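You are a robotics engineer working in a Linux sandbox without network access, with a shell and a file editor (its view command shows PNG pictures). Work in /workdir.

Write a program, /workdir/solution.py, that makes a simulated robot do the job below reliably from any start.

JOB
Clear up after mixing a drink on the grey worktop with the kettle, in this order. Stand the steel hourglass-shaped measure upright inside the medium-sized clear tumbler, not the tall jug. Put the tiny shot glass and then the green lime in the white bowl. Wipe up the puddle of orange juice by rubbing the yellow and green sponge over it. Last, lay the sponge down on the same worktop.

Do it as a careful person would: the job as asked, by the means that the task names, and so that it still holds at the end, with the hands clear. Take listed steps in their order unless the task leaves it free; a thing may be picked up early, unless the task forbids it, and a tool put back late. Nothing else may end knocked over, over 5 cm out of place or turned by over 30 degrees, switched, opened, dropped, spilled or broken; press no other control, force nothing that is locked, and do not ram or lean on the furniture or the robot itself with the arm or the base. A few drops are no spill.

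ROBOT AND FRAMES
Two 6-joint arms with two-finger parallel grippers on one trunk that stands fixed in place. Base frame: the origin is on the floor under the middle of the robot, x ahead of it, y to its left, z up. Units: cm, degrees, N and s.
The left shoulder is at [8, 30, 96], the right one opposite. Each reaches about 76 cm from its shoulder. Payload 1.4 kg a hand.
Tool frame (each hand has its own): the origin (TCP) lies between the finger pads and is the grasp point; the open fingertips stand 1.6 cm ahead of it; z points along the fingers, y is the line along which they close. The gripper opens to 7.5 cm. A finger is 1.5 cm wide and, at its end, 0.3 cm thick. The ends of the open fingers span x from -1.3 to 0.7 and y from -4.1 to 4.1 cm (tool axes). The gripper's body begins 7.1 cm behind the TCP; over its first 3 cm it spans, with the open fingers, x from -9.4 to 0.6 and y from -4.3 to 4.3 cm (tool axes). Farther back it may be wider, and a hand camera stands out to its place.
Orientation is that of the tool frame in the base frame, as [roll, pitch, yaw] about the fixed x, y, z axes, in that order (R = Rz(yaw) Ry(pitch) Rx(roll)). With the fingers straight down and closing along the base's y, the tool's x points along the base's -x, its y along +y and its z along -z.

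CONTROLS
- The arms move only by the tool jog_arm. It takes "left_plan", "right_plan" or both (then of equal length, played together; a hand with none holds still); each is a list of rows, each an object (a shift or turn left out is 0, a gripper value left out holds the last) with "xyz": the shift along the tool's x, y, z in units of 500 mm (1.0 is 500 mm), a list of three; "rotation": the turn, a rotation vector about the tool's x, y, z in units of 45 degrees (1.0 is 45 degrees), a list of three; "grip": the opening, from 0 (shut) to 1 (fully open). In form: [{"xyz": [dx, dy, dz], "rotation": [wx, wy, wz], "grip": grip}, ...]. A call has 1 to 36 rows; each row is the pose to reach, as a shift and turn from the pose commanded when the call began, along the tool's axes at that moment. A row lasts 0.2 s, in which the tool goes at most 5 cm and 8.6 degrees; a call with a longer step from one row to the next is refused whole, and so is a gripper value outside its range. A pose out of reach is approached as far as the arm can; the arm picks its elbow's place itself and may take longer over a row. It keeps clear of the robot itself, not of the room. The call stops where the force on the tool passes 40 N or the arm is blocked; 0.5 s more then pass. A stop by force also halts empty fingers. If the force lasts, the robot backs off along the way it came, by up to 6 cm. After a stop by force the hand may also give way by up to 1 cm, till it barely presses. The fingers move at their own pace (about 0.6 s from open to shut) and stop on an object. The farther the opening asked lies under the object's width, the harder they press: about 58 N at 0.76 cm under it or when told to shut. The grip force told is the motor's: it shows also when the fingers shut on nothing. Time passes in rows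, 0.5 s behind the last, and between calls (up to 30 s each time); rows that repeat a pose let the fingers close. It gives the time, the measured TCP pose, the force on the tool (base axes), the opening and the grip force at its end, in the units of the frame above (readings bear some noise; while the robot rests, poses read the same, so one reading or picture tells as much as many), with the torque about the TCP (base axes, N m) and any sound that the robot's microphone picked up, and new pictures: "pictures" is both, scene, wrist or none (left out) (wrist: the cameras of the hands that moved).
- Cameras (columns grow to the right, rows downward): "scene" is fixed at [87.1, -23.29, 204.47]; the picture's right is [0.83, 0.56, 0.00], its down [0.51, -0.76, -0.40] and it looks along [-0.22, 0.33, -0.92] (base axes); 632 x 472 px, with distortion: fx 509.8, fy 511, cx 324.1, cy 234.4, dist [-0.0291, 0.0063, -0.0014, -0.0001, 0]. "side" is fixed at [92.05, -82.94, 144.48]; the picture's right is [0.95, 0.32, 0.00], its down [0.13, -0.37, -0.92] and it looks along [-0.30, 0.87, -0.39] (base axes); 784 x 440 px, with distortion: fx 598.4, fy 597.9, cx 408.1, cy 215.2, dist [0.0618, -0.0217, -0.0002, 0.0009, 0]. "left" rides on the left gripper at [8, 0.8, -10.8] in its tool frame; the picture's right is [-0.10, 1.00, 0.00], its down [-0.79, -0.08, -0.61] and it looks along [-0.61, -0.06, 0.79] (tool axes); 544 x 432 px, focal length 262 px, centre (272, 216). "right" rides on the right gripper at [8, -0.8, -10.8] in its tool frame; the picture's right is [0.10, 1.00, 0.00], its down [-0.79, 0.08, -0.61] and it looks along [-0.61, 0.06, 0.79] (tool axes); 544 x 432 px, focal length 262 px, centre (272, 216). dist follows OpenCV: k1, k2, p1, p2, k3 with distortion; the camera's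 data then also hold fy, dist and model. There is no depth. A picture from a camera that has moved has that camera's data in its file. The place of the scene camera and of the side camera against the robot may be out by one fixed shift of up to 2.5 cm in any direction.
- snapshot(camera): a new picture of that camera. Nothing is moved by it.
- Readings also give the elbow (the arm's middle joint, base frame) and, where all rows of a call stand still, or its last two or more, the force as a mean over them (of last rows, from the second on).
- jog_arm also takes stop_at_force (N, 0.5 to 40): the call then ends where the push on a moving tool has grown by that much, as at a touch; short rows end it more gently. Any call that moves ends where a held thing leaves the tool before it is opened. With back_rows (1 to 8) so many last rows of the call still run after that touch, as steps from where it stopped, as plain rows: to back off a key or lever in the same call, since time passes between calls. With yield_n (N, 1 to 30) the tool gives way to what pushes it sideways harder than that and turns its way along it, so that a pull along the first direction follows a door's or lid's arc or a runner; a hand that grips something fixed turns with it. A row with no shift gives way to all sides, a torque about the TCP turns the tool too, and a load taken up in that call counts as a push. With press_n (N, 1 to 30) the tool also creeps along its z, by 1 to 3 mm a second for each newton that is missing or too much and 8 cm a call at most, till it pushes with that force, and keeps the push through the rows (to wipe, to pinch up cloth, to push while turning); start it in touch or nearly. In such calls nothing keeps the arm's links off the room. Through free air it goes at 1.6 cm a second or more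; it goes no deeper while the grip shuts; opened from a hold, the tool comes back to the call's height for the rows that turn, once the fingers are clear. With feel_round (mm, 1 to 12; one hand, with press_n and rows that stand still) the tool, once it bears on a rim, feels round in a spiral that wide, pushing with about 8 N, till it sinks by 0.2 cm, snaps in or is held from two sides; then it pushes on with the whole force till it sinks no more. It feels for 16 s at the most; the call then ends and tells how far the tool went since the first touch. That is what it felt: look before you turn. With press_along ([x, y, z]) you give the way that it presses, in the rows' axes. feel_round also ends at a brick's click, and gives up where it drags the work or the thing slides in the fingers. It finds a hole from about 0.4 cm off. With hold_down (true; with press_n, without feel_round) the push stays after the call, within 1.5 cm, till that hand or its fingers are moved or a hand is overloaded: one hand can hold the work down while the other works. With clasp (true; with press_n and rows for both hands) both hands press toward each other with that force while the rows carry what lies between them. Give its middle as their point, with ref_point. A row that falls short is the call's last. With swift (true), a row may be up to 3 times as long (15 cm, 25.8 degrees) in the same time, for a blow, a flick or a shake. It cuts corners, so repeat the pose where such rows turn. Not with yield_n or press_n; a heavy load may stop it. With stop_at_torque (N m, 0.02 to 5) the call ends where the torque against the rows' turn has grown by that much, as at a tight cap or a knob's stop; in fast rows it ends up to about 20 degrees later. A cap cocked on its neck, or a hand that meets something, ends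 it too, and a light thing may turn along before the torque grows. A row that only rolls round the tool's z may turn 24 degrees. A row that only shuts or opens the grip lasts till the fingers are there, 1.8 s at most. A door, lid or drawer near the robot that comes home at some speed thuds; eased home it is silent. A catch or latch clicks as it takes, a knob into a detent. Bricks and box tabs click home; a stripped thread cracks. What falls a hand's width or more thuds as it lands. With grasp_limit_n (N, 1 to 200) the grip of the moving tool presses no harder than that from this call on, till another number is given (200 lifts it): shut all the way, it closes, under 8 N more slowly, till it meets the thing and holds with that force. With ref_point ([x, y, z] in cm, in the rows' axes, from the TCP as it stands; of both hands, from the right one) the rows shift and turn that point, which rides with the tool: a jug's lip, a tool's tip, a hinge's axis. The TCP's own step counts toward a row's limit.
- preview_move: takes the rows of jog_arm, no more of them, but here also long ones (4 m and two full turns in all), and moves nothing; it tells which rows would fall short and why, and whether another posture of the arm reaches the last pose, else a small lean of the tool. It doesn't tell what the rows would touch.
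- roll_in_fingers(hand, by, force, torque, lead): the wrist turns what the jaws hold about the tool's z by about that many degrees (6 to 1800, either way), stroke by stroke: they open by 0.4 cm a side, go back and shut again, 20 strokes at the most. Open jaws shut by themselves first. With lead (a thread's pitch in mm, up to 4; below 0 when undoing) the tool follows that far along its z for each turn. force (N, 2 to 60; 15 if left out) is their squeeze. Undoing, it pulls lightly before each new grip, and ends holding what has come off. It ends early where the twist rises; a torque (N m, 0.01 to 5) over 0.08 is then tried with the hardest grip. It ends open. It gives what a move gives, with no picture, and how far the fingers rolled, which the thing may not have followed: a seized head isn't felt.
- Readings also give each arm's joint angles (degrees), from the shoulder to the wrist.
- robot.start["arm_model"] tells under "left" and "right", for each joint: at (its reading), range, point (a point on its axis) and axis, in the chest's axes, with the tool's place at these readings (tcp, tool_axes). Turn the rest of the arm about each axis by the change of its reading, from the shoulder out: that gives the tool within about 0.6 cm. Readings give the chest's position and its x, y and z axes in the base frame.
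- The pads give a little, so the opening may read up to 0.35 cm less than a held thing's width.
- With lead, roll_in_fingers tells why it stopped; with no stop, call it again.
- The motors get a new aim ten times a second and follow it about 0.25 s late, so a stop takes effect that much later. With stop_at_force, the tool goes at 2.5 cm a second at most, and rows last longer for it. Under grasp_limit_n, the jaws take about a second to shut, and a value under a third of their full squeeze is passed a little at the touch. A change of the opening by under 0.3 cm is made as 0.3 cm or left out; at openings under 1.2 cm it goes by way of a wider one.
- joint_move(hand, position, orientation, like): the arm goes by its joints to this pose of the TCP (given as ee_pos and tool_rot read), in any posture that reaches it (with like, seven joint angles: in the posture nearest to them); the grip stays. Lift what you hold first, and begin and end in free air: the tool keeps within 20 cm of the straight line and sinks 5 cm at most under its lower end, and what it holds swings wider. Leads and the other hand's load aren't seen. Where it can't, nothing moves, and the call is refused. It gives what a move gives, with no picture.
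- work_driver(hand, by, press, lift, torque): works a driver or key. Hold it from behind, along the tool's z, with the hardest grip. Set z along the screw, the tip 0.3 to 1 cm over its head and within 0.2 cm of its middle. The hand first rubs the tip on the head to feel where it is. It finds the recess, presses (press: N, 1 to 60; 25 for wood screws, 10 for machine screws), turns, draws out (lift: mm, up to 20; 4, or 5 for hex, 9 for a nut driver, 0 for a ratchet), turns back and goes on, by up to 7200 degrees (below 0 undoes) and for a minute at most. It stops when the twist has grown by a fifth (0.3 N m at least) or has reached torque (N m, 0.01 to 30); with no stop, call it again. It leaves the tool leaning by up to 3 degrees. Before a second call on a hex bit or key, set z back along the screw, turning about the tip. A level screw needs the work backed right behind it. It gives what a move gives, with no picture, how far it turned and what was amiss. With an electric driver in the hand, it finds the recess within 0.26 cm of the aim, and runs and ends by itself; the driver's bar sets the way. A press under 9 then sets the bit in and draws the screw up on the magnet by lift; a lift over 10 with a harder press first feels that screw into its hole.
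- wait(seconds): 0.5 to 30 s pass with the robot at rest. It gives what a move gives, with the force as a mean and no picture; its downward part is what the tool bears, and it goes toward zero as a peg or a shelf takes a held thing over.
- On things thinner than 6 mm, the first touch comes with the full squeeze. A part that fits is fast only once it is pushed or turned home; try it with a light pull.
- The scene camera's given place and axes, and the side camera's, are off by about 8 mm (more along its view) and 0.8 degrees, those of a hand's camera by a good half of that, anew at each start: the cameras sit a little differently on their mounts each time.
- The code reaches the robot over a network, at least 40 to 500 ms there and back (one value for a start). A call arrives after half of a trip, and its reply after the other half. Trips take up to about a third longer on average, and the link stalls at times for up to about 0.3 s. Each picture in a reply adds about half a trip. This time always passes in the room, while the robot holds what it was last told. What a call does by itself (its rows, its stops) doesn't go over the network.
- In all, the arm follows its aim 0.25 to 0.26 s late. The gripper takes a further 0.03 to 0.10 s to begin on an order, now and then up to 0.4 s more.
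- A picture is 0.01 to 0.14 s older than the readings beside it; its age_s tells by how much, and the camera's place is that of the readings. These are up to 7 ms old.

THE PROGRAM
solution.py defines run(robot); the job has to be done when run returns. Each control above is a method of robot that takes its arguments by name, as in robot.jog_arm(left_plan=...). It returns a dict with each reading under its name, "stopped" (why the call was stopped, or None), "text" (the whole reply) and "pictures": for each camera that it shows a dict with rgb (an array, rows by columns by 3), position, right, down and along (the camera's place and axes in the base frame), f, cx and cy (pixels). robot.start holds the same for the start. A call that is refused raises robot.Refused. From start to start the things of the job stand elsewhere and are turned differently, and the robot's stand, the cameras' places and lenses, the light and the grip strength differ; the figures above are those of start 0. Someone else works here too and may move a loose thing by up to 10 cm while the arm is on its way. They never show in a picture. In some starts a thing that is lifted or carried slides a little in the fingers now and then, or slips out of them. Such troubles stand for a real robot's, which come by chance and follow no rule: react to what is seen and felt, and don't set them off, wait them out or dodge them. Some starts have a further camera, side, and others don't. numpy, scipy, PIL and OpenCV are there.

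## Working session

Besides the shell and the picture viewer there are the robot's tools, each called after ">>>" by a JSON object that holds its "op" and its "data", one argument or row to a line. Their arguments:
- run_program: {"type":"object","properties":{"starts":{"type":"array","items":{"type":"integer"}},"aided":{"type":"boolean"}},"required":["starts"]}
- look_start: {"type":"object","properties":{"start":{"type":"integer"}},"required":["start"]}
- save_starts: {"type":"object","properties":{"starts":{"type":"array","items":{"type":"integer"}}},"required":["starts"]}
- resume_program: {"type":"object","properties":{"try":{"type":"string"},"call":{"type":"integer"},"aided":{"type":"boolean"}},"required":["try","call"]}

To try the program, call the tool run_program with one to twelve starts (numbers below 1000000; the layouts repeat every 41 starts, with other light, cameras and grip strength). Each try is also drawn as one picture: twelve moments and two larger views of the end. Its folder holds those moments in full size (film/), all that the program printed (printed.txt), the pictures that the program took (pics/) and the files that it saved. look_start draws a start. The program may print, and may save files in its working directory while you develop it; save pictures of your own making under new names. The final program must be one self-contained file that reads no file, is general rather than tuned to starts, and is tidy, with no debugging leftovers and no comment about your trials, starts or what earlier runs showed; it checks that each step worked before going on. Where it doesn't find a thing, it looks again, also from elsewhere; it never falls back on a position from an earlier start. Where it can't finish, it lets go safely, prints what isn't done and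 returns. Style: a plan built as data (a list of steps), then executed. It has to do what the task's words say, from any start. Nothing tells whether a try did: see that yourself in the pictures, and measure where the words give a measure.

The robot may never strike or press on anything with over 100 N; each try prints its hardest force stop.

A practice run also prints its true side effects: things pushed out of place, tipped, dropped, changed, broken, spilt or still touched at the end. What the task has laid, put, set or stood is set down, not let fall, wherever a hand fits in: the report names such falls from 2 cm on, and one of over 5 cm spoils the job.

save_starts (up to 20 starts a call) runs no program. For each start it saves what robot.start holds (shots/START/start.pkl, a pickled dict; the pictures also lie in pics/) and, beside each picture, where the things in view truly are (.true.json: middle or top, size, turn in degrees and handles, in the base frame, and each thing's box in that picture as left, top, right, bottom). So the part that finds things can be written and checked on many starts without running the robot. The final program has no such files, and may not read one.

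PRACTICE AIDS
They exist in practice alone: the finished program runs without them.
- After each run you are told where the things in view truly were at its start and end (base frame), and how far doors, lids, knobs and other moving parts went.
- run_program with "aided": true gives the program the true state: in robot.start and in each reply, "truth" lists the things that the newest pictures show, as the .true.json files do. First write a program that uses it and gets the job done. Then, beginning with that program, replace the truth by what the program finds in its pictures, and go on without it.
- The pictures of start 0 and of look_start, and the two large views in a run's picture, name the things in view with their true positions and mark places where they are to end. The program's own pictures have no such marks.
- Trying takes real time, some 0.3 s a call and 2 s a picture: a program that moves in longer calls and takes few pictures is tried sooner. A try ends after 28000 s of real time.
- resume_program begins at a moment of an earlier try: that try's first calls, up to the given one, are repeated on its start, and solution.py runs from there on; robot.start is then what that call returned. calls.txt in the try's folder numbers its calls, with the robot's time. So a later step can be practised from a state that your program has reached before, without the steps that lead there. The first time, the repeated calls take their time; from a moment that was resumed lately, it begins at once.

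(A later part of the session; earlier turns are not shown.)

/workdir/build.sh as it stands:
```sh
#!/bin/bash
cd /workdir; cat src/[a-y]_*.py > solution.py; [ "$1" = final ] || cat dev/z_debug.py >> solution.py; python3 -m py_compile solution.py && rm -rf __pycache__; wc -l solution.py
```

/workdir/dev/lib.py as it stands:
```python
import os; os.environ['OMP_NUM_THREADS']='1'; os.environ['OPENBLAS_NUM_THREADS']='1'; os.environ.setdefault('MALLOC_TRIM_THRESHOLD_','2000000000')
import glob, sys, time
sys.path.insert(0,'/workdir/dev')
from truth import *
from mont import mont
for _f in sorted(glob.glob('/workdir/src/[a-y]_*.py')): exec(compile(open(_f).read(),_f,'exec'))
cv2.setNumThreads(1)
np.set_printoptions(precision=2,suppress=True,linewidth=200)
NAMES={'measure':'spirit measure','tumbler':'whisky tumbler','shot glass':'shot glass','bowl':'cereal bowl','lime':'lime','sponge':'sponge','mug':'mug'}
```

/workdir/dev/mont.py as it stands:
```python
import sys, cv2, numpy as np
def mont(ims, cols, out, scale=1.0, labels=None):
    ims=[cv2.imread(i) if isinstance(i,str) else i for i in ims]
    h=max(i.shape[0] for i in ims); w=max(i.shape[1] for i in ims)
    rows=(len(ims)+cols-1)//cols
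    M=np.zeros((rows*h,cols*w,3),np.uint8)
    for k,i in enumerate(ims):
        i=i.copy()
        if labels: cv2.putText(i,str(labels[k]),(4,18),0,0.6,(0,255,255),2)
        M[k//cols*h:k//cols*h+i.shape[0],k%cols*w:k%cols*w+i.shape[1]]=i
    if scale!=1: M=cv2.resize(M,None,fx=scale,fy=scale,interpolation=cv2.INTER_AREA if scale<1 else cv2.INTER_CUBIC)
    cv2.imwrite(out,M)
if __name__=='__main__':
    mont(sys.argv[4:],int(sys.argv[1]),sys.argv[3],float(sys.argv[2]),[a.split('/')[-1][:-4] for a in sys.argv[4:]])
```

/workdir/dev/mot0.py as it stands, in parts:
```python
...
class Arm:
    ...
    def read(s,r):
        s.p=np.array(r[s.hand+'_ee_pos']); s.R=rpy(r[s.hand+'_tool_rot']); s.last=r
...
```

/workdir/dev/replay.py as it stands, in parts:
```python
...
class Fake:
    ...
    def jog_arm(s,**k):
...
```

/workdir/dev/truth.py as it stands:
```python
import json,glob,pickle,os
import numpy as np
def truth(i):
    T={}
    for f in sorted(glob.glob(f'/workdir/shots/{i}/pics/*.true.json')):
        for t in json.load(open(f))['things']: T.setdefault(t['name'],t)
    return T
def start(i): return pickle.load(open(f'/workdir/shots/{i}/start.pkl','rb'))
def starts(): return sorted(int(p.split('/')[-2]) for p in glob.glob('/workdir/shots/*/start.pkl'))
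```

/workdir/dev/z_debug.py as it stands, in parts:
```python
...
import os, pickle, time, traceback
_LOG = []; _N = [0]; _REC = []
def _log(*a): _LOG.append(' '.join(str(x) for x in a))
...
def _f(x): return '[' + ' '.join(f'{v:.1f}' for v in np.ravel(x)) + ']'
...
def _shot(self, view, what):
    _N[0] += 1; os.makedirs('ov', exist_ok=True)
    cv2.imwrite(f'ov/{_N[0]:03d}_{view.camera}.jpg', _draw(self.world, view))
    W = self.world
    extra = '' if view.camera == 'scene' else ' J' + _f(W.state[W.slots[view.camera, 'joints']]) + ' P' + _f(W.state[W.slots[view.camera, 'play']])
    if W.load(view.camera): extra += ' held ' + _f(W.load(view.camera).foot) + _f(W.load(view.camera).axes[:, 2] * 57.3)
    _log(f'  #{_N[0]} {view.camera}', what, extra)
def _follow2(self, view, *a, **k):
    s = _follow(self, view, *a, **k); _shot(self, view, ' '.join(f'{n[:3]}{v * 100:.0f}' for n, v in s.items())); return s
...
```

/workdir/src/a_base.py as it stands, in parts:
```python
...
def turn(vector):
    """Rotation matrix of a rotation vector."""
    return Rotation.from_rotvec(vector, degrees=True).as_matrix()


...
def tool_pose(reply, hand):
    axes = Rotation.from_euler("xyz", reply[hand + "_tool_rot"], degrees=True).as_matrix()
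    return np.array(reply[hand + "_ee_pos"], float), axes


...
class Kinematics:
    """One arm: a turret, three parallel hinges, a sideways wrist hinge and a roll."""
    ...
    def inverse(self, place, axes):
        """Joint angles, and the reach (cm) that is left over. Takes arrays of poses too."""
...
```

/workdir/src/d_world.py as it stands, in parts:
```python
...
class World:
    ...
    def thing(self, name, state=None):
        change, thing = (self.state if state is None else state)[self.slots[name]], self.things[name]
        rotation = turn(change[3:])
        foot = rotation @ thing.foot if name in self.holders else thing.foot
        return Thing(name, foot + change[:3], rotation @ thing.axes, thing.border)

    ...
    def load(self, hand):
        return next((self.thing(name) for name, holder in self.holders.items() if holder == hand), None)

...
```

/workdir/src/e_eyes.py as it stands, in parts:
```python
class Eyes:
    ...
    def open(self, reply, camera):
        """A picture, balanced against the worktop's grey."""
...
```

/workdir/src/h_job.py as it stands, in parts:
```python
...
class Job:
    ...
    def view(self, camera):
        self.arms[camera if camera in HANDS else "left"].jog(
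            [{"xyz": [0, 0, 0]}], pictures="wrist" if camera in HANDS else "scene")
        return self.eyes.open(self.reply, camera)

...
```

```bash
cd /workdir && grep -n 'take shot' -A13 runs/007_start3/log.txt | cut -c1-170 | head -30; grep FIND runs/007_start3/log.txt | head -3; echo;  grep -n 'take shot' -A8 runs/007_start2/log.txt | cut -c1-170 | head -14; grep FIND runs/007_start2/log.txt | head -4
```

```text
57:== take shot glass 
58- 47 t94 l to [57.3 12.3 101.2] L54 err [-3.9 1.5 -1.8] mm [0.1 1.1 -0.6] F [-4.4 3.9 -1.4] gap 6.83 
59-  #21 left wor82 mea39 tum60 sho76  J[-0.7 -0.6 0.7 -3.8 -1.5 -2.2] P[0.0 0.1 -0.2 0.2 -0.2 0.3]
60-  #22 scene lim77 spo76 bow57 wor82 mea85 tum88 sho49 
61-!! TROUBLE the shot glass has been moved
62-== recover
63- 49 t97 l to [54.9 11.7 106.4] L54 err [3.4 1.1 -9.1] mm [0.4 0.8 -0.0] F [-0.4 0.6 -2.0] gap 6.83 
64-== survey
65- 50 t101 l to [27.6 30.0 111.5] L49 err [-1.5 -0.3 3.5] mm [-0.3 -0.9 0.3] F [1.1 -1.3 2.0] gap 6.83 
66-  #23 scene pud74 wor81 lim77 spo76 bow82 mea85 tum90 sho77 
67:== take shot glass 
68- 52 t107 l to [57.2 12.4 101.2] L55 err [-2.7 1.9 -0.3] mm [0.3 0.4 0.2] F [-4.2 1.7 -1.4] gap 6.83 
69-  #24 left wor60 mea39 tum70 sho82  J[-0.7 -0.5 0.7 -3.9 -1.4 -2.2] P[0.1 0.0 -0.1 0.3 -0.4 -0.3]
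70-  #25 scene lim76 spo76 bow58 wor81 mea85 tum89 sho56 
71-!! TROUBLE the shot glass has been moved
72-== recover
73- 54 t111 l to [54.8 11.6 106.9] L55 err [2.3 -1.4 -6.3] mm [0.3 0.5 -0.2] F [-3.1 2.4 -2.7] gap 6.83 
74-== survey
75- 55 t114 l to [27.6 30.0 111.5] L49 err [-2.3 1.1 5.3] mm [-0.2 -0.7 0.1] F [0.2 -2.1 2.1] gap 6.83 
76-  #26 scene pud74 wor82 lim77 spo76 bow82 mea86 tum90 sho77 
77:== take shot glass 
78- 57 t120 l to [57.1 12.4 101.2] L55 err [-3.9 -5.2 -0.2] mm [0.3 0.1 -0.2] F [-4.6 3.3 -2.0] gap 6.83 
79-  #27 left bow87 wor66 mea36 tum74 sho79  J[-0.6 -0.6 0.8 -4.0 -1.5 -2.3] P[-0.1 -0.0 -0.0 -0.0 -0.2 -0.5]
80-  #28 scene lim76 spo76 bow64 wor82 mea85 tum89 sho44 
81- 59 t123 l to [58.4 12.7 98.4] L55 err [0.0 1.0 0.1] mm [-0.0 -0.2 -0.2] F [0.7 -0.8 1.6] gap 6.83 
82-  #29 left wor44 mea56 tum16 sho64  J[-0.6 -0.7 0.8 -4.0 -1.4 -2.4] P[0.0 0.1 0.1 0.5 -0.1 -0.1]
83-  #30 scene lim77 spo76 bow60 wor82 mea85 tum88 sho13 
84-!! TROUBLE the shot glass has been moved
85-== recover
86- 61 t128 l to [56.3 12.0 104.2] L55 err [3.2 -0.5 -4.3] mm [0.2 0.5 0.1] F [0.4 1.1 -2.3] gap 6.83 
  #1 scene FIND ['measure', 'tumbler', 'shot glass', 'bowl', 'lime', 'sponge', 'puddle', 'kettle', 'mug'] -> pud[44.6 5.3 91.0] lim[37.7 14.2 91.0] spo[38.8 -18.5 91.0] bow[58.8 -3.2 91.0] ket[69.8 42.3 91.0] mug[48.0 44.4 91.0] tum[49.1 23.1 91.0] sho[56.5 14.2 91.0] mea[43.1 31.9 91.0] 

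50:== take shot glass 
51- 39 t96 r to [61.3 4.3 101.9] L60 err [1.5 -0.9 1.9] mm [0.2 -0.5 -0.2] F [-1.7 -1.2 0.3] gap 6.8 
52-  #22 right wor64 mea31 tum11 sho87  J[-0.6 0.6 -0.1 1.5 1.5 -2.6] P[0.2 0.0 0.1 -0.1 0.1 0.1]
53-  #23 scene lim74 spo73 bow46 wor77 mea52 tum79 sho73 
54-!! TROUBLE the shot glass has been moved
55-== recover
56- 41 t101 r to [59.5 2.6 107.9] L60 err [3.1 -0.1 -9.6] mm [-0.3 0.6 -0.0] F [0.5 0.5 -1.5] gap 6.8 
57-== survey
58- 42 t106 r to [27.6 -30.0 111.5] L48 err [-2.7 -1.3 2.6] mm [-0.1 -0.5 -0.2] F [-0.9 1.7 2.0] gap 6.8 
--
61:== take shot glass 
62- 44 t113 r to [61.2 4.3 101.9] L60 err [-1.8 2.0 1.7] mm [0.1 -0.1 0.4] F [-6.6 -3.5 -2.2] gap 6.8 
63-  #26 right wor57 mea42 tum4 sho84  J[-0.7 0.5 -0.0 1.6 1.5 -2.7] P[0.0 -0.1 0.1 -0.3 0.2 -0.1]
64-  #27 scene lim72 spo73 bow47 wor77 mea53 tum80 sho23 
  #1 scene FIND ['measure', 'tumbler', 'shot glass', 'bowl', 'lime', 'sponge', 'puddle', 'kettle', 'mug'] -> pud[45.2 -5.4 91.0] lim[51.3 5.9 91.0] spo[39.9 -27.2 91.0] bow[58.3 -14.9 91.0] ket[70.8 31.5 91.0] mug[49.1 34.2 91.0] tum[53.7 15.2 91.0] sho[62.8 7.6 91.0] mea[43.3 15.2 91.0] 
  #21 scene FIND ['bowl'] -> bow[58.4 -16.2 91.0] 
  #25 scene FIND ['shot glass', 'bowl'] -> bow[58.3 -16.3 91.0] sho[63.3 5.8 91.0] 
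  #41 scene FIND ['bowl'] -> bow[58.6 -16.3 91.0] 
```

```bash
cd /workdir && python3 dev/mont.py 3 0.9 v/m.png runs/007_start3/ov/021_left.jpg runs/007_start3/ov/022_scene.jpg runs/007_start3/ov/029_left.jpg runs/007_start12/ov/042_right.jpg runs/007_start12/ov/043_scene.jpg runs/007_start12/film/11*.png; sed -n 112,130p runs/007_start12/log.txt | cut -c1-150; sed -n 83,87p runs/007_start12/calls.txt | cut -c1-300
```

```text
 86 t197 r to [51.4 -15.4 102.6] L28 err [36.1 11.7 -14.9] mm [1.6 -5.6 0.4] F [9.7 3.0 2.3] gap 4.18 stopped in row 2 (right hand): the force on the 
!! TROUBLE the right arm was stopped: stopped in row 2 (right hand): the force on the tool passed its limit at 40 N (the readings are from after the s
== recover
== survey
  #44 scene pud73 wor84 bow83 mea89 tum91 
== set_down  
 88 t201 r to [51.4 -15.4 102.6] L28 err [12.1 4.6 16.3] mm [2.2 -5.0 -0.0] F [5.3 1.8 0.3] gap 4.18 
  #45 right lim54 sho30 bow75  J[-2.8 2.1 0.6 8.3 -2.5 -2.6] P[-0.2 0.1 -0.3 0.0 -0.4 0.0] held [0.9 -0.1 2.1][-22.1 -0.1 -52.9]
  #46 scene pud73 wor85 mea89 tum91 bow89 
 90 t205 r to [51.4 -15.4 102.6] L30 err [34.3 12.1 -6.4] mm [2.5 -7.1 0.2] F [6.5 1.7 1.3] gap 4.18 stopped in row 2 (right hand): the force on the t
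!! TROUBLE the right arm was stopped: stopped in row 2 (right hand): the force on the tool passed its limit at 40 N (the readings are from after the s
== recover
== survey
  #47 scene pud73 wor84 bow87 mea89 tum91 
== set_down  
 92 t209 r to [51.4 -15.4 102.6] L29 err [33.8 12.3 -17.7] mm [2.1 -5.8 0.2] F [10.1 3.5 2.3] gap 4.18 stopped in row 3 (right hand): the force on the
!! TROUBLE the right arm was stopped: stopped in row 3 (right hand): the force on the tool passed its limit at 40 N (the readings are from after the s
== recover
== survey
83 192.3 s jog_arm
84 193.4 s jog_arm
85 196.0 s jog_arm
86 197.4 s jog_arm
87 198.5 s jog_arm
```

View /workdir/v/m.png

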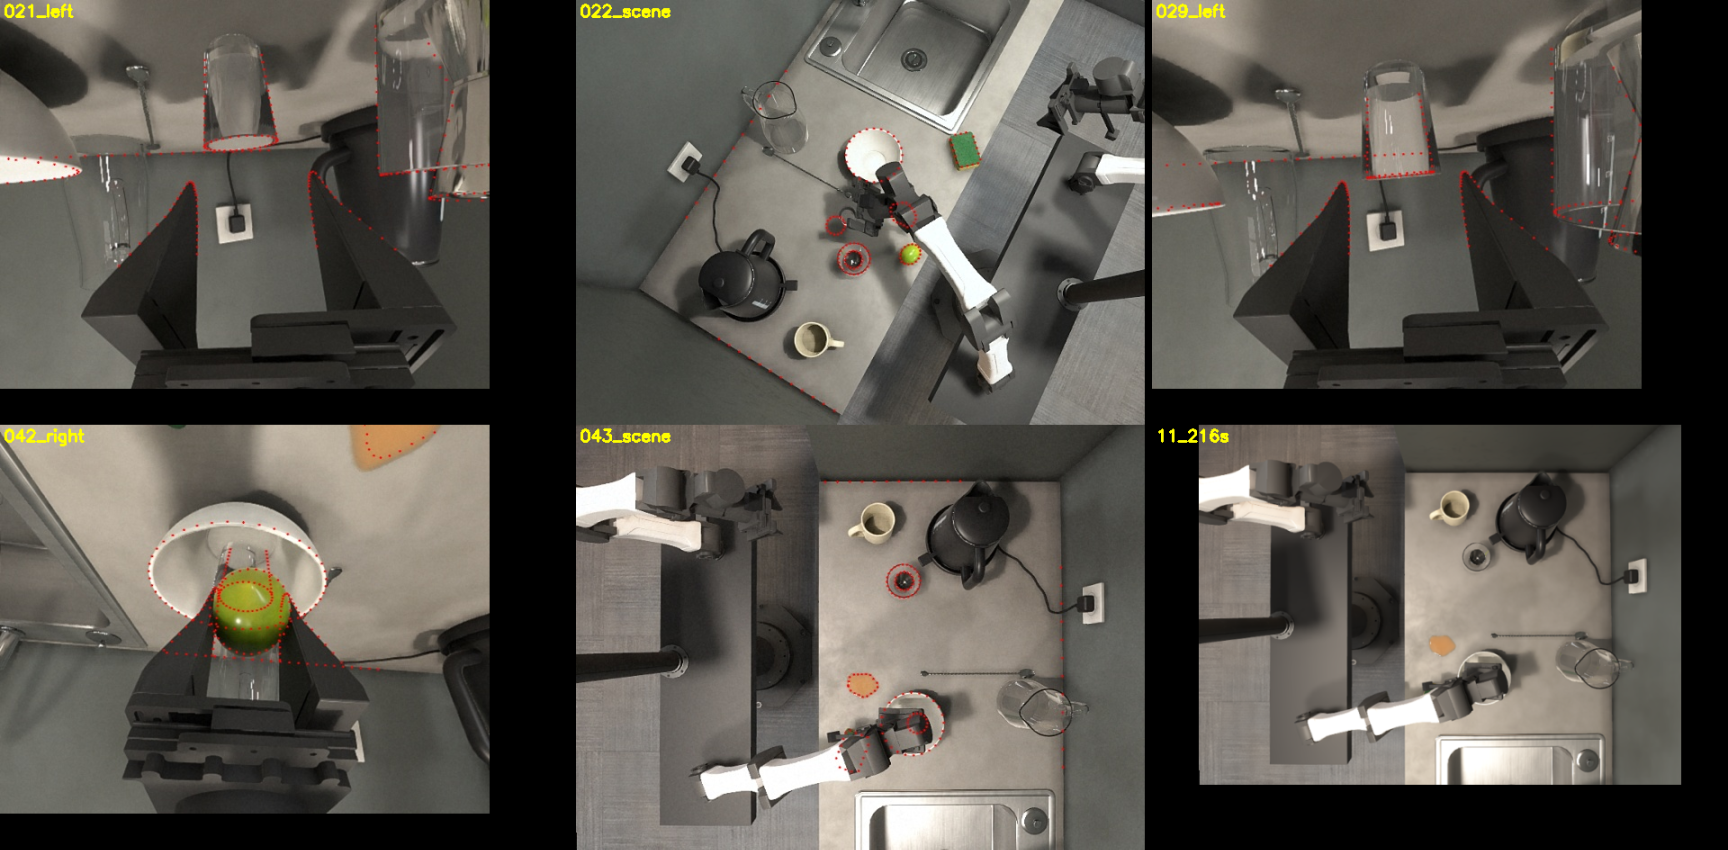

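```bash
cd /workdir && python3 - <<'E'
import pickle,numpy as np
np.set_printoptions(precision=1,suppress=True,linewidth=200)
s,rec=pickle.load(open('runs/007_start12/rec.pkl','rb'))
for k in range(81,88):
    n,a,r=rec[k]; print(k+1,len(a.get('right_plan',[])),r['right_joint angles'],r['right_ee_pos'],r['right_tool_rot'],r['right_moment'])
print([ (np.round(np.array(x['xyz'])*50,1).tolist(),np.round(np.array(x['rotation'])*45,1).tolist()) for x in rec[84][1]['right_plan']])
print(rec[84][2]['text'][:600])
s,rec=pickle.load(open('runs/007_start1/rec.pkl','rb'))
print(rec[-1][2]['text'][:700]); print(s['arm_model']['left']['range'])
E
python3 - <<'E'
p='/workdir/dev/z_debug.py'; s=open(p).read()
s=s.replace('''    _log(f'  #{_N[0]} {view.camera}', what, extra)
''','''    for n in W.things:
        if n in W.holders or n in ('kettle', 'mug'): _LAST.pop(n, None); continue
        f = W.thing(n).foot
        if n not in _LAST or np.linalg.norm(f - _LAST[n]) > 0.5:
            if n in _LAST or 'FIND' not in what: extra += f' {n[:3]}>' + _f(f)
            _LAST[n] = f
    _log(f'  #{_N[0]} {view.camera}', what, extra)
''').replace("_LOG = [];","_LOG = []; _LAST = {};")
open(p,'w').write(s)
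E
./build.sh; export MALLOC_TRIM_THRESHOLD_=2000000000 MALLOC_MMAP_THRESHOLD_=2000000000;python3 dev/replay.py runs/007_start3 >/dev/null; grep '#' /tmp/rp/log.txt | head -26 | sed 's/ P\[[^]]*\]//' | cut -c1-260
```

```text
82 1 [57.9, 43.2, 0.0, 39.8, 68.6, 121.2, 56.5] [38.65, 11.75, 102.32] [169.1, 40.0, 169.4] [0.05, 0.03, 0.08]
83 16 [22.3, 38.2, 0.0, 39.3, 68.7, 100.5, 20.6] [53.68, -12.09, 105.62] [176.2, 35.0, 177.3] [-0.02, -0.09, 0.0]
84 1 [22.3, 38.2, 0.0, 39.0, 69.1, 100.5, 20.6] [53.56, -12.13, 105.67] [176.3, 34.9, 177.4] [0.0, -0.11, 0.0]
85 2 [21.5, 41.6, 0.0, 31.3, 67.2, 99.5, 19.9] [56.15, -11.57, 107.59] [172.6, 40.3, 175.5] [0.33, -0.86, -0.04]
86 2 [21.7, 44.5, 0.0, 32.8, 64.6, 99.7, 19.5] [57.27, -11.06, 104.58] [174.1, 38.7, 176.8] [0.03, -0.09, -0.03]
87 0 [21.7, 44.2, 0.0, 32.7, 65.6, 99.7, 19.5] [56.93, -11.21, 104.69] [174.4, 38.2, 177.0] [-0.01, -0.06, -0.02]
88 5 [21.6, 39.8, 0.0, 33.3, 69.2, 99.2, 20.1] [54.81, -11.92, 107.58] [173.3, 38.1, 176.1] [0.23, -0.65, -0.01]
[([-0.1, -0.3, 0.1], [0.0, 1.5, -0.9]), ([-0.1, -0.3, 0.1], [0.0, 1.5, -0.9])]
time: 196.0
left_ee_pos: [27.9, 30.17, 112.44]
left_tool_rot: [-176.0, 49.8, -174.7]
left_force: [0.0, -0.5, -0.1]
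left_moment: [-0.02, -0.03, 0.05]
left_finger_gap: 5.05
left_grasp_force: 0.1
left_joint angles: [-1.9, -38.1, 0.0, 106.8, 61.4, 88.7, 2.2]
left_elbow: [-8.33, 29.51, 116.8]
right_ee_pos: [56.15, -11.57, 107.59]
right_tool_rot: [172.6, 40.3, 175.5]
right_force: [-10.7, -4.3, -10.2]
right_moment: [0.33, -0.86, -0.04]
right_finger_gap: 4.18
right_grasp_force: 20.9
right_joint angles: [21.5, 41.6, 0.0, 31.3, 67.2, 99.5, 19.9]
right_elbow: [24.19, -22.8, 115.69]
right joints allow a t
time: 16.7
left_ee_pos: [37.96, 20.63, 110.48]
left_tool_rot: [173.6, 22.1, 178.7]
left_force: [-3.1, 2.2, -3.8]
left_moment: [-0.01, -0.03, 0.02]
left_finger_gap: 7.49
left_grasp_force: 0.0
left_joint angles: [20.6, 12.2, 0.0, 61.4, 87.4, 103.3, 18.3]
left_elbow: [13.1, 27.3, 121.8]
left hand out of reach, approached as far as the arm can: row 5 (row 5: joint 4 at its end (1 is at the shoulder); short by 0.8 cm and 6.0 degrees)
right_ee_pos: [27.63, -29.88, 111.38]
right_tool_rot: [179.5, 47.9, 179.5]
right_force: [1.1, -0.6, 1.8]
right_moment: [-0.03, 0.07, 0.05]
right_finger_gap: 7.49
right_grasp_force: 0.1
right_joint angles: [0.2, -38.0, 0.0, 108.2, 61.9, 90.0, 0.5]
right_elbow: [-8.3, 
[[-148.0, 173.0], [-88.0, 118.0], [0.0, 0.0], [2.0, 175.0], [-88.0, 88.0], [2.0, 178.0], [-118.0, 118.0]]
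1629 solution.py
  #1 scene FIND ['measure', 'tumbler', 'shot glass', 'bowl', 'lime', 'sponge', 'puddle', 'kettle', 'mug'] -> pud[44.6 5.3 91.0] lim[37.7 14.2 91.0] spo[38.8 -18.5 91.0] bow[58.8 -3.2 91.0] ket[69.8 42.3 91.0] mug[48.0 44.4 91.0] tum[49.1 23.1 91.0] sho[56.5 14
  #2 left pud73 lim71 spo63 bow71 wor75 mea50 tum75 sho70  J[0.4 -0.8 0.2 -2.9 -1.1 -0.7] wor>[35.2 57.2 91.0] pud>[46.8 4.3 91.0] lim>[40.0 13.2 91.0] spo>[41.1 -19.6 91.0] bow>[60.9 -4.0 91.0] tum>[51.2 22.2 91.0] sho>[58.7 13.3 91.0] mea>[45.2 30.9 91.0]
  #3 left bow79 wor75 mea41 tum83 sho75  J[-0.2 -0.6 0.1 -2.7 -1.7 -1.7]
  #4 right pud74 lim74 bow79 wor75 tum76 sho69  J[-0.6 0.2 -0.2 -1.8 -1.1 -0.4] wor>[35.7 56.7 91.0]
  #5 right pud72 lim75 bow82 wor78 tum79 sho70  J[-0.5 0.4 -0.2 -1.9 -1.1 -0.5]
  #6 left bow87 wor70 tum75 sho60 mea75  J[-0.5 -1.0 0.7 -3.4 -1.8 -2.1] wor>[36.4 56.6 91.0] tum>[51.7 22.3 91.0] sho>[59.2 13.2 91.0]
  #7 scene pud74 lim77 spo75 bow80 wor81 tum91 sho77  wor>[37.6 56.1 91.0]
  #8 left bow89 wor72 tum74 sho63 mea44  J[-0.6 -1.1 0.8 -3.8 -1.7 -2.1] lim>[40.4 13.4 91.0] mea>[45.7 31.1 91.0]
  #9 scene pud74 lim77 spo75 bow81 wor82 tum90 sho77 
  #10 left mea57 bow87 wor75 tum74 sho56  J[-0.7 -1.1 0.8 -3.8 -1.7 -2.2] held [4.9 0.1 6.0][-35.9 -0.1 -44.7]
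  #11 scene pud74 lim77 spo75 bow81 wor81 tum91 sho77  pud>[47.2 4.5 91.0] bow>[61.4 -4.0 91.0]
  #12 left mea72 bow84 wor69 sho70 tum89  J[-0.8 -1.0 0.8 -3.7 -1.7 -2.2] held [4.3 0.1 6.3][-31.0 -0.1 -48.2]
  #13 scene pud74 lim76 spo75 bow81 wor81 sho79 
  #14 left mea72 pud66 bow83 sho71 tum90  J[-0.8 -0.8 0.7 -3.7 -1.7 -2.3] held [4.6 0.0 6.1][-33.9 -0.1 -46.2]
  #15 scene pud74 lim77 spo76 bow82 wor81 sho79 
  #16 left mea65 bow84 sho68 tum71  J[-0.7 -0.7 0.7 -3.8 -1.8 -2.2] held [4.3 0.0 6.3][-31.0 -0.1 -48.2]
  #17 scene pud74 lim77 spo76 bow82 wor82 sho81  spo>[41.5 -19.3 91.0]
  #18 left pud66 bow83 wor71 mea71 tum89 sho70  J[-0.6 -0.8 0.6 -3.8 -1.6 -2.2] mea>[51.8 22.7 92.5]
  #19 scene pud75 lim77 spo76 bow82 wor81 sho68 
  #20 scene pud74 wor81 lim77 spo76 bow81 mea86 tum90 sho78 
  #21 left wor82 mea39 tum60 sho76  J[-0.7 -0.6 0.7 -3.8 -1.5 -2.2] wor>[38.1 56.1 91.0]
  #22 scene lim77 spo76 bow57 wor82 mea85 tum88 sho49  sho>[60.7 17.1 91.0]
  #23 scene pud74 wor81 lim77 spo76 bow82 mea85 tum90 sho77  sho>[59.4 13.4 91.0]
  #24 left wor60 mea39 tum70 sho82  J[-0.7 -0.5 0.7 -3.9 -1.4 -2.2]
  #25 scene lim76 spo76 bow58 wor81 mea85 tum89 sho56  sho>[56.5 13.3 91.0]
  #26 scene pud74 wor82 lim77 spo76 bow82 mea86 tum90 sho77  sho>[59.4 13.4 91.0]
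```

```bash
cd /workdir && python3 - <<'E'
import pickle,numpy as np
s,rec=pickle.load(open('runs/007_start12/rec.pkl','rb'))
for k in (82,83,84,85,87,89): 
    t=rec[k][2]['text']; print(k+1, t[t.index('right_elbow'):][:520].replace('\n',' | '))
    print('   ',[ (np.round(np.array(x['xyz'])*50,1).tolist(),np.round(np.array(x.get('rotation',[0]))*45,1).tolist()) for x in rec[k][1]['right_plan']][-3:])
E
ls runs/007_start12/film; python3 dev/mont.py 2 1 v/m.png runs/007_start12/ov/045_right.jpg runs/007_start12/ov/046_scene.jpg
```

```text
83 right_elbow: [23.0, -23.01, 116.7] | right joints allow a turn about the tool's z of: [100.0, -140.0] | chest position: [0.0, -0.01, 96.0] | chest axes: [[1.0, 0.0, 0.0], [0.0, 1.0, 0.0], [0.0, 0.0, 1.0]]
    [([-17.4, -22.0, 5.1], [3.0, 3.6, -6.3]), ([-16.3, -22.3, 6.4], [3.5, 7.3, -6.3]), ([-16.3, -22.3, 6.4], [3.5, 7.3, -6.3])]
84 right_elbow: [23.0, -23.01, 116.7] | right joints allow a turn about the tool's z of: [100.0, -140.0] | chest position: [0.0, -0.01, 96.0] | chest axes: [[1.0, 0.0, 0.0], [0.0, 1.0, 0.0], [0.0, 0.0, 1.0]]
    [([0, 0, 0], [0])]
85 right_elbow: [24.19, -22.8, 115.69] | right joints allow a turn about the tool's z of: [100.0, -140.0] | chest position: [0.0, -0.01, 96.0] | chest axes: [[1.0, 0.0, 0.0], [0.0, 1.0, 0.0], [0.0, 0.0, 1.0]]
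    [([-0.1, -0.3, 0.1], [0.0, 1.5, -0.9]), ([-0.1, -0.3, 0.1], [0.0, 1.5, -0.9])]
86 right_elbow: [25.0, -22.4, 114.81] | right joints allow a turn about the tool's z of: [100.0, -140.0] | chest position: [0.0, -0.01, 96.0] | chest axes: [[1.0, 0.0, 0.0], [0.0, 1.0, 0.0], [0.0, 0.0, 1.0]] | stops so far: 1, the hardest at 40 N | stopped in row 2 (right hand): the force on the tool passed its limit at 40 N (the readings are from after the stop); the commanded pose is now the measured one
    [([1.7, -0.5, 0.2], [1.5, 4.2, -0.8]), ([1.7, -0.5, 0.2], [1.5, 4.2, -0.8])]
88 right_elbow: [23.6, -23.01, 116.28] | right joints allow a turn about the tool's z of: [100.0, -140.0] | chest position: [0.0, -0.01, 96.0] | chest axes: [[1.0, 0.0, 0.0], [0.0, 1.0, 0.0], [0.0, 0.0, 1.0]] | stops so far: 1, the hardest at 40 N
    [([1.8, -1.1, -3.6], [1.5, 5.0, -0.1]), ([1.8, -1.1, -3.6], [1.5, 5.0, -0.1]), ([1.8, -1.1, -3.6], [1.5, 5.0, -0.1])]
90 right_elbow: [24.7, -22.71, 115.2] | right joints allow a turn about the tool's z of: [100.0, -140.0] | chest position: [0.0, -0.01, 96.0] | chest axes: [[1.0, 0.0, 0.0], [0.0, 1.0, 0.0], [0.0, 0.0, 1.0]] | stops so far: 2, the hardest at 40 N | stopped in row 2 (right hand): the force on the tool passed its limit at 40 N (the readings are from after the stop); the commanded pose is now the measured one
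    [([1.4, -0.9, 1.1], [2.3, 4.6, -1.0]), ([1.4, -0.9, 1.1], [2.3, 4.6, -1.0])]
00_0s.png
01_19s.png
02_44s.png
03_59s.png
04_78s.png
05_100s.png
06_116s.png
07_137s.png
08_158s.png
09_185s.png
10_202s.png
11_216s.png
```

View /workdir/runs/007_start12/film.png

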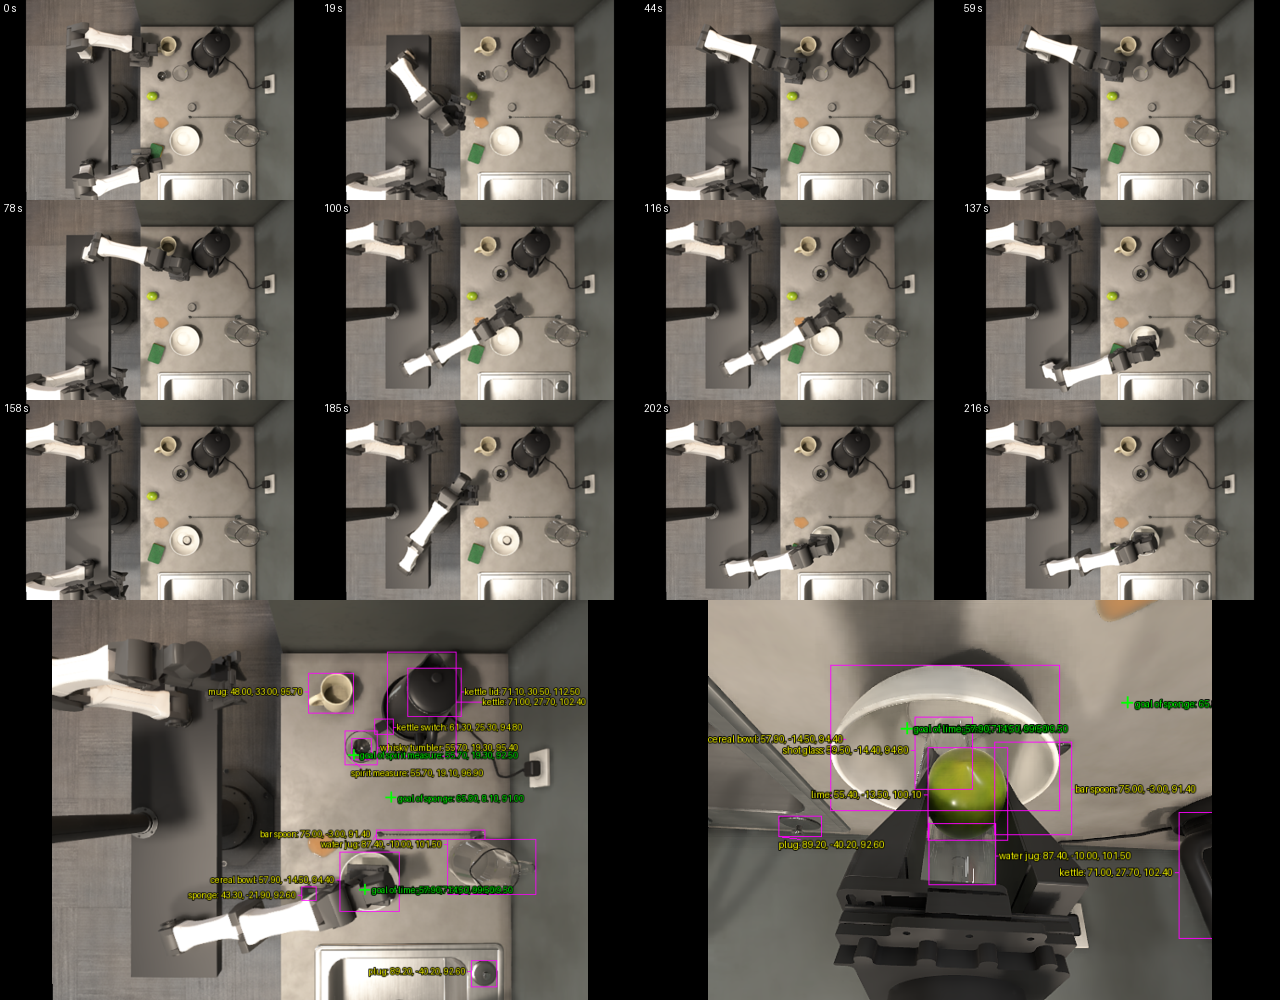

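```bash
cd /workdir && cat > solution.py <<'E'
import numpy as np
def run(robot):
    def show(t,r): print(t, r['time'], r['right_joint angles'], r['right_force'], r['right_moment'], r['right_finger_gap'], (r['stopped'] or '')[:30])
    show('start',robot.start)
    for k in range(4): show('wait',robot.wait(seconds=0.5))
    row={'xyz':[-0.002,-0.006,0.002],'rotation':[0,1.5/45,-0.9/45]}
    show('jog',robot.jog_arm(right_plan=[row,row]))
    for k in range(6): show('wait',robot.wait(seconds=0.5))
    row={'xyz':[0,0,-0.002]}
    for k in range(4): show('jog',robot.jog_arm(right_plan=[row,row]))
E
```

```text
(no output)
```

>>> {"op": "resume_program", "data": {
  "try": "007_start12",
  "call": 84
}}

```text
start 12: the program ran to its end; ended at 215 s after 15 calls; force stops 1, the hardest at 40 N; side effects: lime is still touched; sponge was laid on the spill, not wiped over it; picture: runs/008_start12/film.png
truly, at the start (base frame, cm): spirit measure middle [46.4, 18.1, 95.4], turned -50.0 degrees; tumbler top [55.7, 19.3, 92.5], turned -94.0 degrees; shot glass middle [62.0, 2.4, 94.0], turned -82.0 degrees; cereal bowl middle [57.9, -14.5, 94.4], turned 79.0 degrees; lime middle [41.3, 8.2, 93.4]; sponge middle [42.8, -21.7, 93.2]; left wet bar worktop top [65.8, 8.1, 91.0], turned -90.0 degrees; mug middle [48.0, 33.0, 95.7], turned -160.0 degrees; whisky tumbler middle [55.7, 19.3, 95.4], turned -94.0 degrees; kettle switch middle [61.3, 25.3, 94.8], turned to 0.0 degrees (shut 0.0, open 14.0); top wet bar drawer middle [59.5, 13.8, 78.7], slid to 0.0 (shut 0.0, open 47.5); kettle base middle [71.0, 30.8, 92.1], turned -90.0 degrees; kettle middle [71.0, 27.7, 102.4], turned -90.0 degrees; second wet bar drawer middle [59.5, 13.8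, 64.1], slid to 0.0 (shut 0.0, open 47.5)
truly, at the end (base frame, cm): spirit measure middle [55.7, 19.1, 96.9], turned -48.0 degrees; tumbler top [55.7, 19.3, 92.5], turned -94.0 degrees; shot glass middle [59.2, -14.6, 94.8], turned -99.0 degrees; cereal bowl middle [57.9, -14.5, 94.4], turned 79.0 degrees; lime middle [54.9, -13.6, 101.7]; sponge middle [43.3, -21.9, 92.6]; left wet bar worktop top [65.8, 8.1, 91.0], turned -90.0 degrees; bar spoon middle [75.0, -3.0, 91.4], turned 0.0 degrees; mug middle [48.0, 33.0, 95.7], turned -160.0 degrees; water jug middle [87.4, -10.0, 101.5], turned 0.0 degrees; whisky tumbler middle [55.7, 19.3, 95.4], turned -94.0 degrees; top wet bar drawer middle [59.5, 13.8, 78.7], slid to 0.0 (shut 0.0, open 47.5); kettle switch middle [61.3, 25.3, 94.8], turned to 0.0 degrees (shut 0.0, open 14.0); kettle lid middle [71.1, 30.5, 112.5], turned to -0.0 degrees (shut 0.0, open 82.0); plug middle [89.2, -40.2, 92.6], turned -90.0 degrees; kettle middle [71.0, 27.7, 102.4], turned -90.0 degrees
truly, parts that move: kettle switch turns from 0 (shut) to 14 (open) degrees: 0 at the start, 0 to 0 on the way, 0 at the end; top wet bar drawer slides from 0 (shut) to 475 (open) mm: 0 at the start, 0 to 0 on the way, 0 at the end; second wet bar drawer slides from 0 (shut) to 475 (open) mm: 0 at the start, 0 to 0 on the way, 0 at the end; kettle lid turns from 0 (shut) to 82 (open) degrees: -0 at the start, -0 to -0 on the way, -0 at the end
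start 193.4 [22.3, 38.2, 0.0, 39.0, 69.1, 100.5, 20.6] [-7.1, -2.3, -6.2] [-0.01, -0.1, 0.0] 4.18 
wait 195.2 [22.3, 38.3, 0.0, 39.0, 69.1, 100.5, 20.6] [-7.5, -2.4, -4.8] [-0.04, -0.09, 0.02] 4.18 
wait 196.6 [22.3, 38.3, 0.0, 39.0, 69.1, 100.5, 20.6] [-6.2, -2.9, -6.0] [0.01, -0.11, -0.02] 4.18 
wait 198.0 [22.2, 38.3, 0.0, 39.0, 69.1, 100.5, 20.6] [-7.6, -2.6, -6.0] [-0.01, -0.11, 0.0] 4.18 
wait 199.4 [22.2, 38.3, 0.0, 38.9, 69.1, 100.5, 20.6] [-6.6, -2.4, -5.2] [-0.01, -0.1, 0.02] 4.18 
jog 200.7 [21.6, 41.6, 0.0, 31.4, 67.1, 99.6, 20.0] [-10.9, -4.6, -9.7] [0.35, -0.86, -0.02] 4.18 
wait 202.1 [21.5, 41.5, 0.0, 33.9, 66.4, 99.5, 19.9] [-27.8, -10.6, -23.1] [0.43, -0.95, -0.05] 4.18 
wait 203.5 [21.5, 41.5, 0.0, 33.9, 66.4, 99.5, 19.9] [-27.0, -10.7, -22.3] [0.35, -0.97, 0.01] 4.18 
wait 204.9 [21.5, 41.5, 0.0, 33.9, 66.4, 99.5, 19.9] [-27.5, -11.2, -23.6] [0.41, -0.98, -0.04] 4.18 
wait 206.3 [21.5, 41.5, 0.0, 33.9, 66.4, 99.5, 19.9] [-27.5, -10.4, -23.4] [0.35, -0.96, -0.05] 4.18 
wait 207.7 [21.5, 41.5, 0.0, 33.9, 66.4, 99.5, 19.9] [-26.5, -10.5, -22.8] [0.36, -0.95, -0.02] 4.18 
wait 209.1 [21.5, 41.5, 0.0, 33.9, 66.4, 99.5, 19.9] [-27.0, -10.8, -22.7] [0.37, -1.02, -0.02] 4.18 
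jog 210.4 [21.5, 41.7, 0.0, 33.6, 66.5, 99.5, 19.9] [-21.5, -9.6, -20.2] [0.39, -0.96, -0.06] 4.18 
jog 212.2 [21.6, 43.5, 0.0, 32.9, 65.7, 99.8, 19.9] [10.5, 4.7, 3.4] [0.0, -0.11, -0.02] 4.18 stopped in row 2 (right hand):
jog 213.5 [21.6, 42.5, 0.0, 34.0, 66.2, 99.7, 19.9] [7.9, 3.1, 2.7] [-0.01, 0.02, 0.0] 4.18 
jog 214.8 [21.7, 42.2, 0.0, 34.1, 66.6, 99.8, 19.9] [8.6, 3.5, 3.9] [-0.07, -0.03, 0.02] 4.18
```

```bash
cd /workdir && ./build.sh && cd dev && python3 - <<'E'
from lib import *
import pickle
s,rec=pickle.load(open('/workdir/runs/007_start12/rec.pkl','rb'))
K=Kinematics(s,'right'); print(K.bend,K.upper,K.fore,K.palm,K.wrist)
p,R=tool_pose(s,'right')
for k,(n,a,r) in enumerate(rec[:86]):
    if 'right_plan' not in a: continue
    row=a['right_plan'][-1]
    p,R=p+R@np.array(row.get('xyz',[0,0,0]))*50,R@turn(np.array(row.get('rotation',[0,0,0]))*45)
    q,reach=K.inverse(p,R); m=np.array(r['right_joint angles'])[[0,1,3,4,5,6]]
    if k>66 and ('rotation' in row): print(k+1,q.round(1),round(reach,1),'read-cmd',(m-q).round(1),r['right_force'],r['right_moment'])
    if r['stopped']: p,R=tool_pose(r,'right')
E
```

```text
1629 solution.py
13.76129429326663 26.40022158997913 25.223847842864895 7.402845342401237 [ -4.4   -0.   -16.63]
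68 [  2.5 -41.9 109.3  53.6  92.8   1.9] 16.9 read-cmd [-1.1  0.1 -0.6  0.  -1.  -0.4] [1.0, 2.4, 2.2] [0.02, -0.02, -0.07]
70 [ 58.5  42.   40.9  66.9 123.3  55.7] 1.4 read-cmd [-0.2 -0.6 -0.2  0.2 -0.4 -0.4] [-0.9, -1.8, -1.2] [-0.04, 0.01, 0.02]
72 [ 56.2  44.3  45.   63.6 116.9  55.9] 1.9 read-cmd [ 0.2 -0.5 -0.3  0.2  0.5 -0.5] [-2.4, -5.1, -1.4] [-0.03, -0.05, 0.06]
73 [ 56.   44.1  44.6  64.1 116.6  56. ] 1.9 read-cmd [ 0.2 -0.1  0.3 -0.3  0.3 -0.2] [-1.3, -0.3, 0.0] [-0.05, -0.04, -0.04]
74 [ 55.9  43.7  44.1  64.6 116.6  55.7] 1.8 read-cmd [ 0.2  0.2  0.4 -0.4  0.3 -0.1] [0.0, 2.0, 0.5] [0.02, -0.03, 0.0]
75 [ 56.   43.5  43.7  64.8 116.7  55.6] 1.8 read-cmd [ 0.1  0.4 -0.5  0.2  0.3 -0. ] [3.7, 7.6, 3.8] [-0.06, 0.01, -0.03]
77 [ 53.8  46.8  45.1  62.4 112.3  54. ] 1.9 read-cmd [ 0.2 -1.2  0.5 -0.2  0.4  0.2] [-2.0, -1.2, 0.3] [-0.01, 0.02, -0.05]
78 [ 53.7  48.   44.5  62.5 112.3  54.2] 1.8 read-cmd [ 0.3 -0.6  0.4 -0.2  0.3  0. ] [-6.1, -9.1, -3.4] [0.06, -0.04, -0.02]
79 [ 53.7  47.9  44.4  62.6 112.3  54.4] 1.8 read-cmd [ 0.3 -0.3 -0.3  0.2  0.3  0.1] [-3.0, -4.6, -0.3] [-0.03, -0.04, 0.03]
81 [ 58.   41.4  40.6  67.5 121.7  56.5] 1.4 read-cmd [-0.1  1.8 -0.8  1.1 -0.5 -0. ] [1.9, 1.3, -1.4] [0.08, 0.04, 0.05]
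83 [ 22.   38.5  38.2  69.6 100.2  20.7] 1.2 read-cmd [ 0.3 -0.3  1.1 -0.9  0.3 -0.1] [-1.5, 0.0, -3.4] [-0.02, -0.09, 0.0]
85 [21.4 42.2 30.9 74.5 99.4 19.5] 0.6 read-cmd [ 0.1 -0.6  0.4 -7.3  0.1  0.4] [-10.7, -4.3, -10.2] [0.33, -0.86, -0.04]
86 [21.5 42.8 31.  78.3 99.4 19.6] 0.6 read-cmd [  0.2   1.7   1.8 -13.7   0.3  -0.1] [9.7, 3.0, 2.3] [0.03, -0.09, -0.03]
```

```bash
cd /workdir && cat > solution.py <<'E'
import numpy as np, cv2
def run(robot):
    def show(t,r): print(t, r['right_joint angles'], r['right_force'], r['right_moment'], r['right_finger_gap'], (r['stopped'] or '')[:30])
    def pic(n):
        for c in ('side','right'): cv2.imwrite(f'{n}_{c}.png',robot.snapshot(camera=c)['pictures'][c]['rgb'][...,::-1])
    pic('a')
    row={'xyz':[-0.002,-0.006,0.002],'rotation':[0,1.5/45,-0.9/45]}
    show('jog',robot.jog_arm(right_plan=[row,row]))
    show('wait',robot.wait(seconds=0.5))
    pic('b')
    row={'xyz':[0.02,0,0]}
    for k in range(6): show('jog',robot.jog_arm(right_plan=[row,row]))
    pic('c')
E
```

```text
(no output)
```

>>> {"op": "resume_program", "data": {
  "try": "007_start12",
  "call": 84
}}

```text
start 12: the program ran to its end; ended at 208 s after 14 calls; force stops 0; side effects: lime is still touched; sponge was laid on the spill, not wiped over it; picture: runs/009_start12/film.png
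truly, at the start (base frame, cm): spirit measure middle [46.4, 18.1, 95.4], turned -50.0 degrees; tumbler top [55.7, 19.3, 92.5], turned -94.0 degrees; shot glass middle [62.0, 2.4, 94.0], turned -82.0 degrees; cereal bowl middle [57.9, -14.5, 94.4], turned 79.0 degrees; lime middle [41.3, 8.2, 93.4]; sponge middle [42.8, -21.7, 93.2]; left wet bar worktop top [65.8, 8.1, 91.0], turned -90.0 degrees; mug middle [48.0, 33.0, 95.7], turned -160.0 degrees; whisky tumbler middle [55.7, 19.3, 95.4], turned -94.0 degrees; kettle switch middle [61.3, 25.3, 94.8], turned to 0.0 degrees (shut 0.0, open 14.0); top wet bar drawer middle [59.5, 13.8, 78.7], slid to 0.0 (shut 0.0, open 47.5); kettle base middle [71.0, 30.8, 92.1], turned -90.0 degrees; kettle middle [71.0, 27.7, 102.4], turned -90.0 degrees; second wet bar drawer middle [59.5, 13.8, 64.1], slid to 0.0 (shut 0.0, open 47.5)
truly, at the end (base frame, cm): spirit measure middle [55.7, 19.1, 96.9], turned -48.0 degrees; tumbler top [55.7, 19.3, 92.5], turned -94.0 degrees; shot glass middle [59.2, -14.6, 94.8], turned -99.0 degrees; cereal bowl middle [57.9, -14.5, 94.4], turned 79.0 degrees; lime middle [48.9, -14.5, 99.9]; sponge middle [43.3, -21.9, 92.6]; left wet bar worktop top [65.8, 8.1, 91.0], turned -90.0 degrees; mug middle [48.0, 33.0, 95.7], turned -160.0 degrees; bar spoon middle [75.0, -3.0, 91.4], turned 0.0 degrees; whisky tumbler middle [55.7, 19.3, 95.4], turned -94.0 degrees; water jug middle [87.4, -10.0, 101.5], turned 0.0 degrees; kettle switch middle [61.3, 25.3, 94.8], turned to 0.0 degrees (shut 0.0, open 14.0); kettle lid middle [71.1, 30.5, 112.5], turned to -0.0 degrees (shut 0.0, open 82.0)
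truly, parts that move: kettle switch turns from 0 (shut) to 14 (open) degrees: 0 at the start, 0 to 0 on the way, 0 at the end; top wet bar drawer slides from 0 (shut) to 475 (open) mm: 0 at the start, 0 to 0 on the way, 0 at the end; second wet bar drawer slides from 0 (shut) to 475 (open) mm: 0 at the start, 0 to 0 on the way, 0 at the end; kettle lid turns from 0 (shut) to 82 (open) degrees: -0 at the start, -0 to -0 on the way, -0 at the end
jog [21.6, 40.7, 0.0, 32.3, 67.0, 99.6, 19.9] [-10.2, -4.1, -8.2] [0.31, -0.82, -0.06] 4.18 
wait [21.5, 41.3, 0.0, 33.2, 66.7, 99.5, 19.9] [-18.8, -7.7, -17.6] [0.34, -0.88, -0.06] 4.18 
jog [21.8, 39.0, 0.0, 40.7, 70.3, 99.7, 20.0] [11.4, 4.5, 5.1] [-0.05, 0.11, 0.0] 4.18 
jog [22.0, 34.5, 0.0, 47.7, 66.4, 99.7, 20.1] [8.3, 2.0, 3.9] [0.0, 0.12, 0.05] 4.18 
jog [22.6, 31.0, 0.0, 55.1, 62.7, 99.8, 20.5] [7.7, 2.9, 3.9] [0.04, 0.05, 0.07] 4.18 
jog [23.2, 28.6, 0.0, 60.3, 60.4, 100.1, 21.0] [6.6, 2.2, 2.8] [-0.02, 0.05, 0.04] 4.18 
jog [23.6, 25.6, 0.0, 65.6, 57.6, 100.4, 21.3] [8.8, 2.6, 3.5] [-0.02, 0.07, 0.1] 4.18 
jog [24.0, 23.2, 0.0, 69.9, 55.3, 100.7, 21.7] [5.6, 1.7, 3.8] [-0.04, 0.08, 0.02] 4.18
```

```bash
cd /workdir && ./build.sh; cd runs/009_start12 && python3 ../../dev/mont.py 2 1 ../../v/m.png a_side.png b_side.png a_right.png b_right.png
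```

```text
1629 solution.py
```

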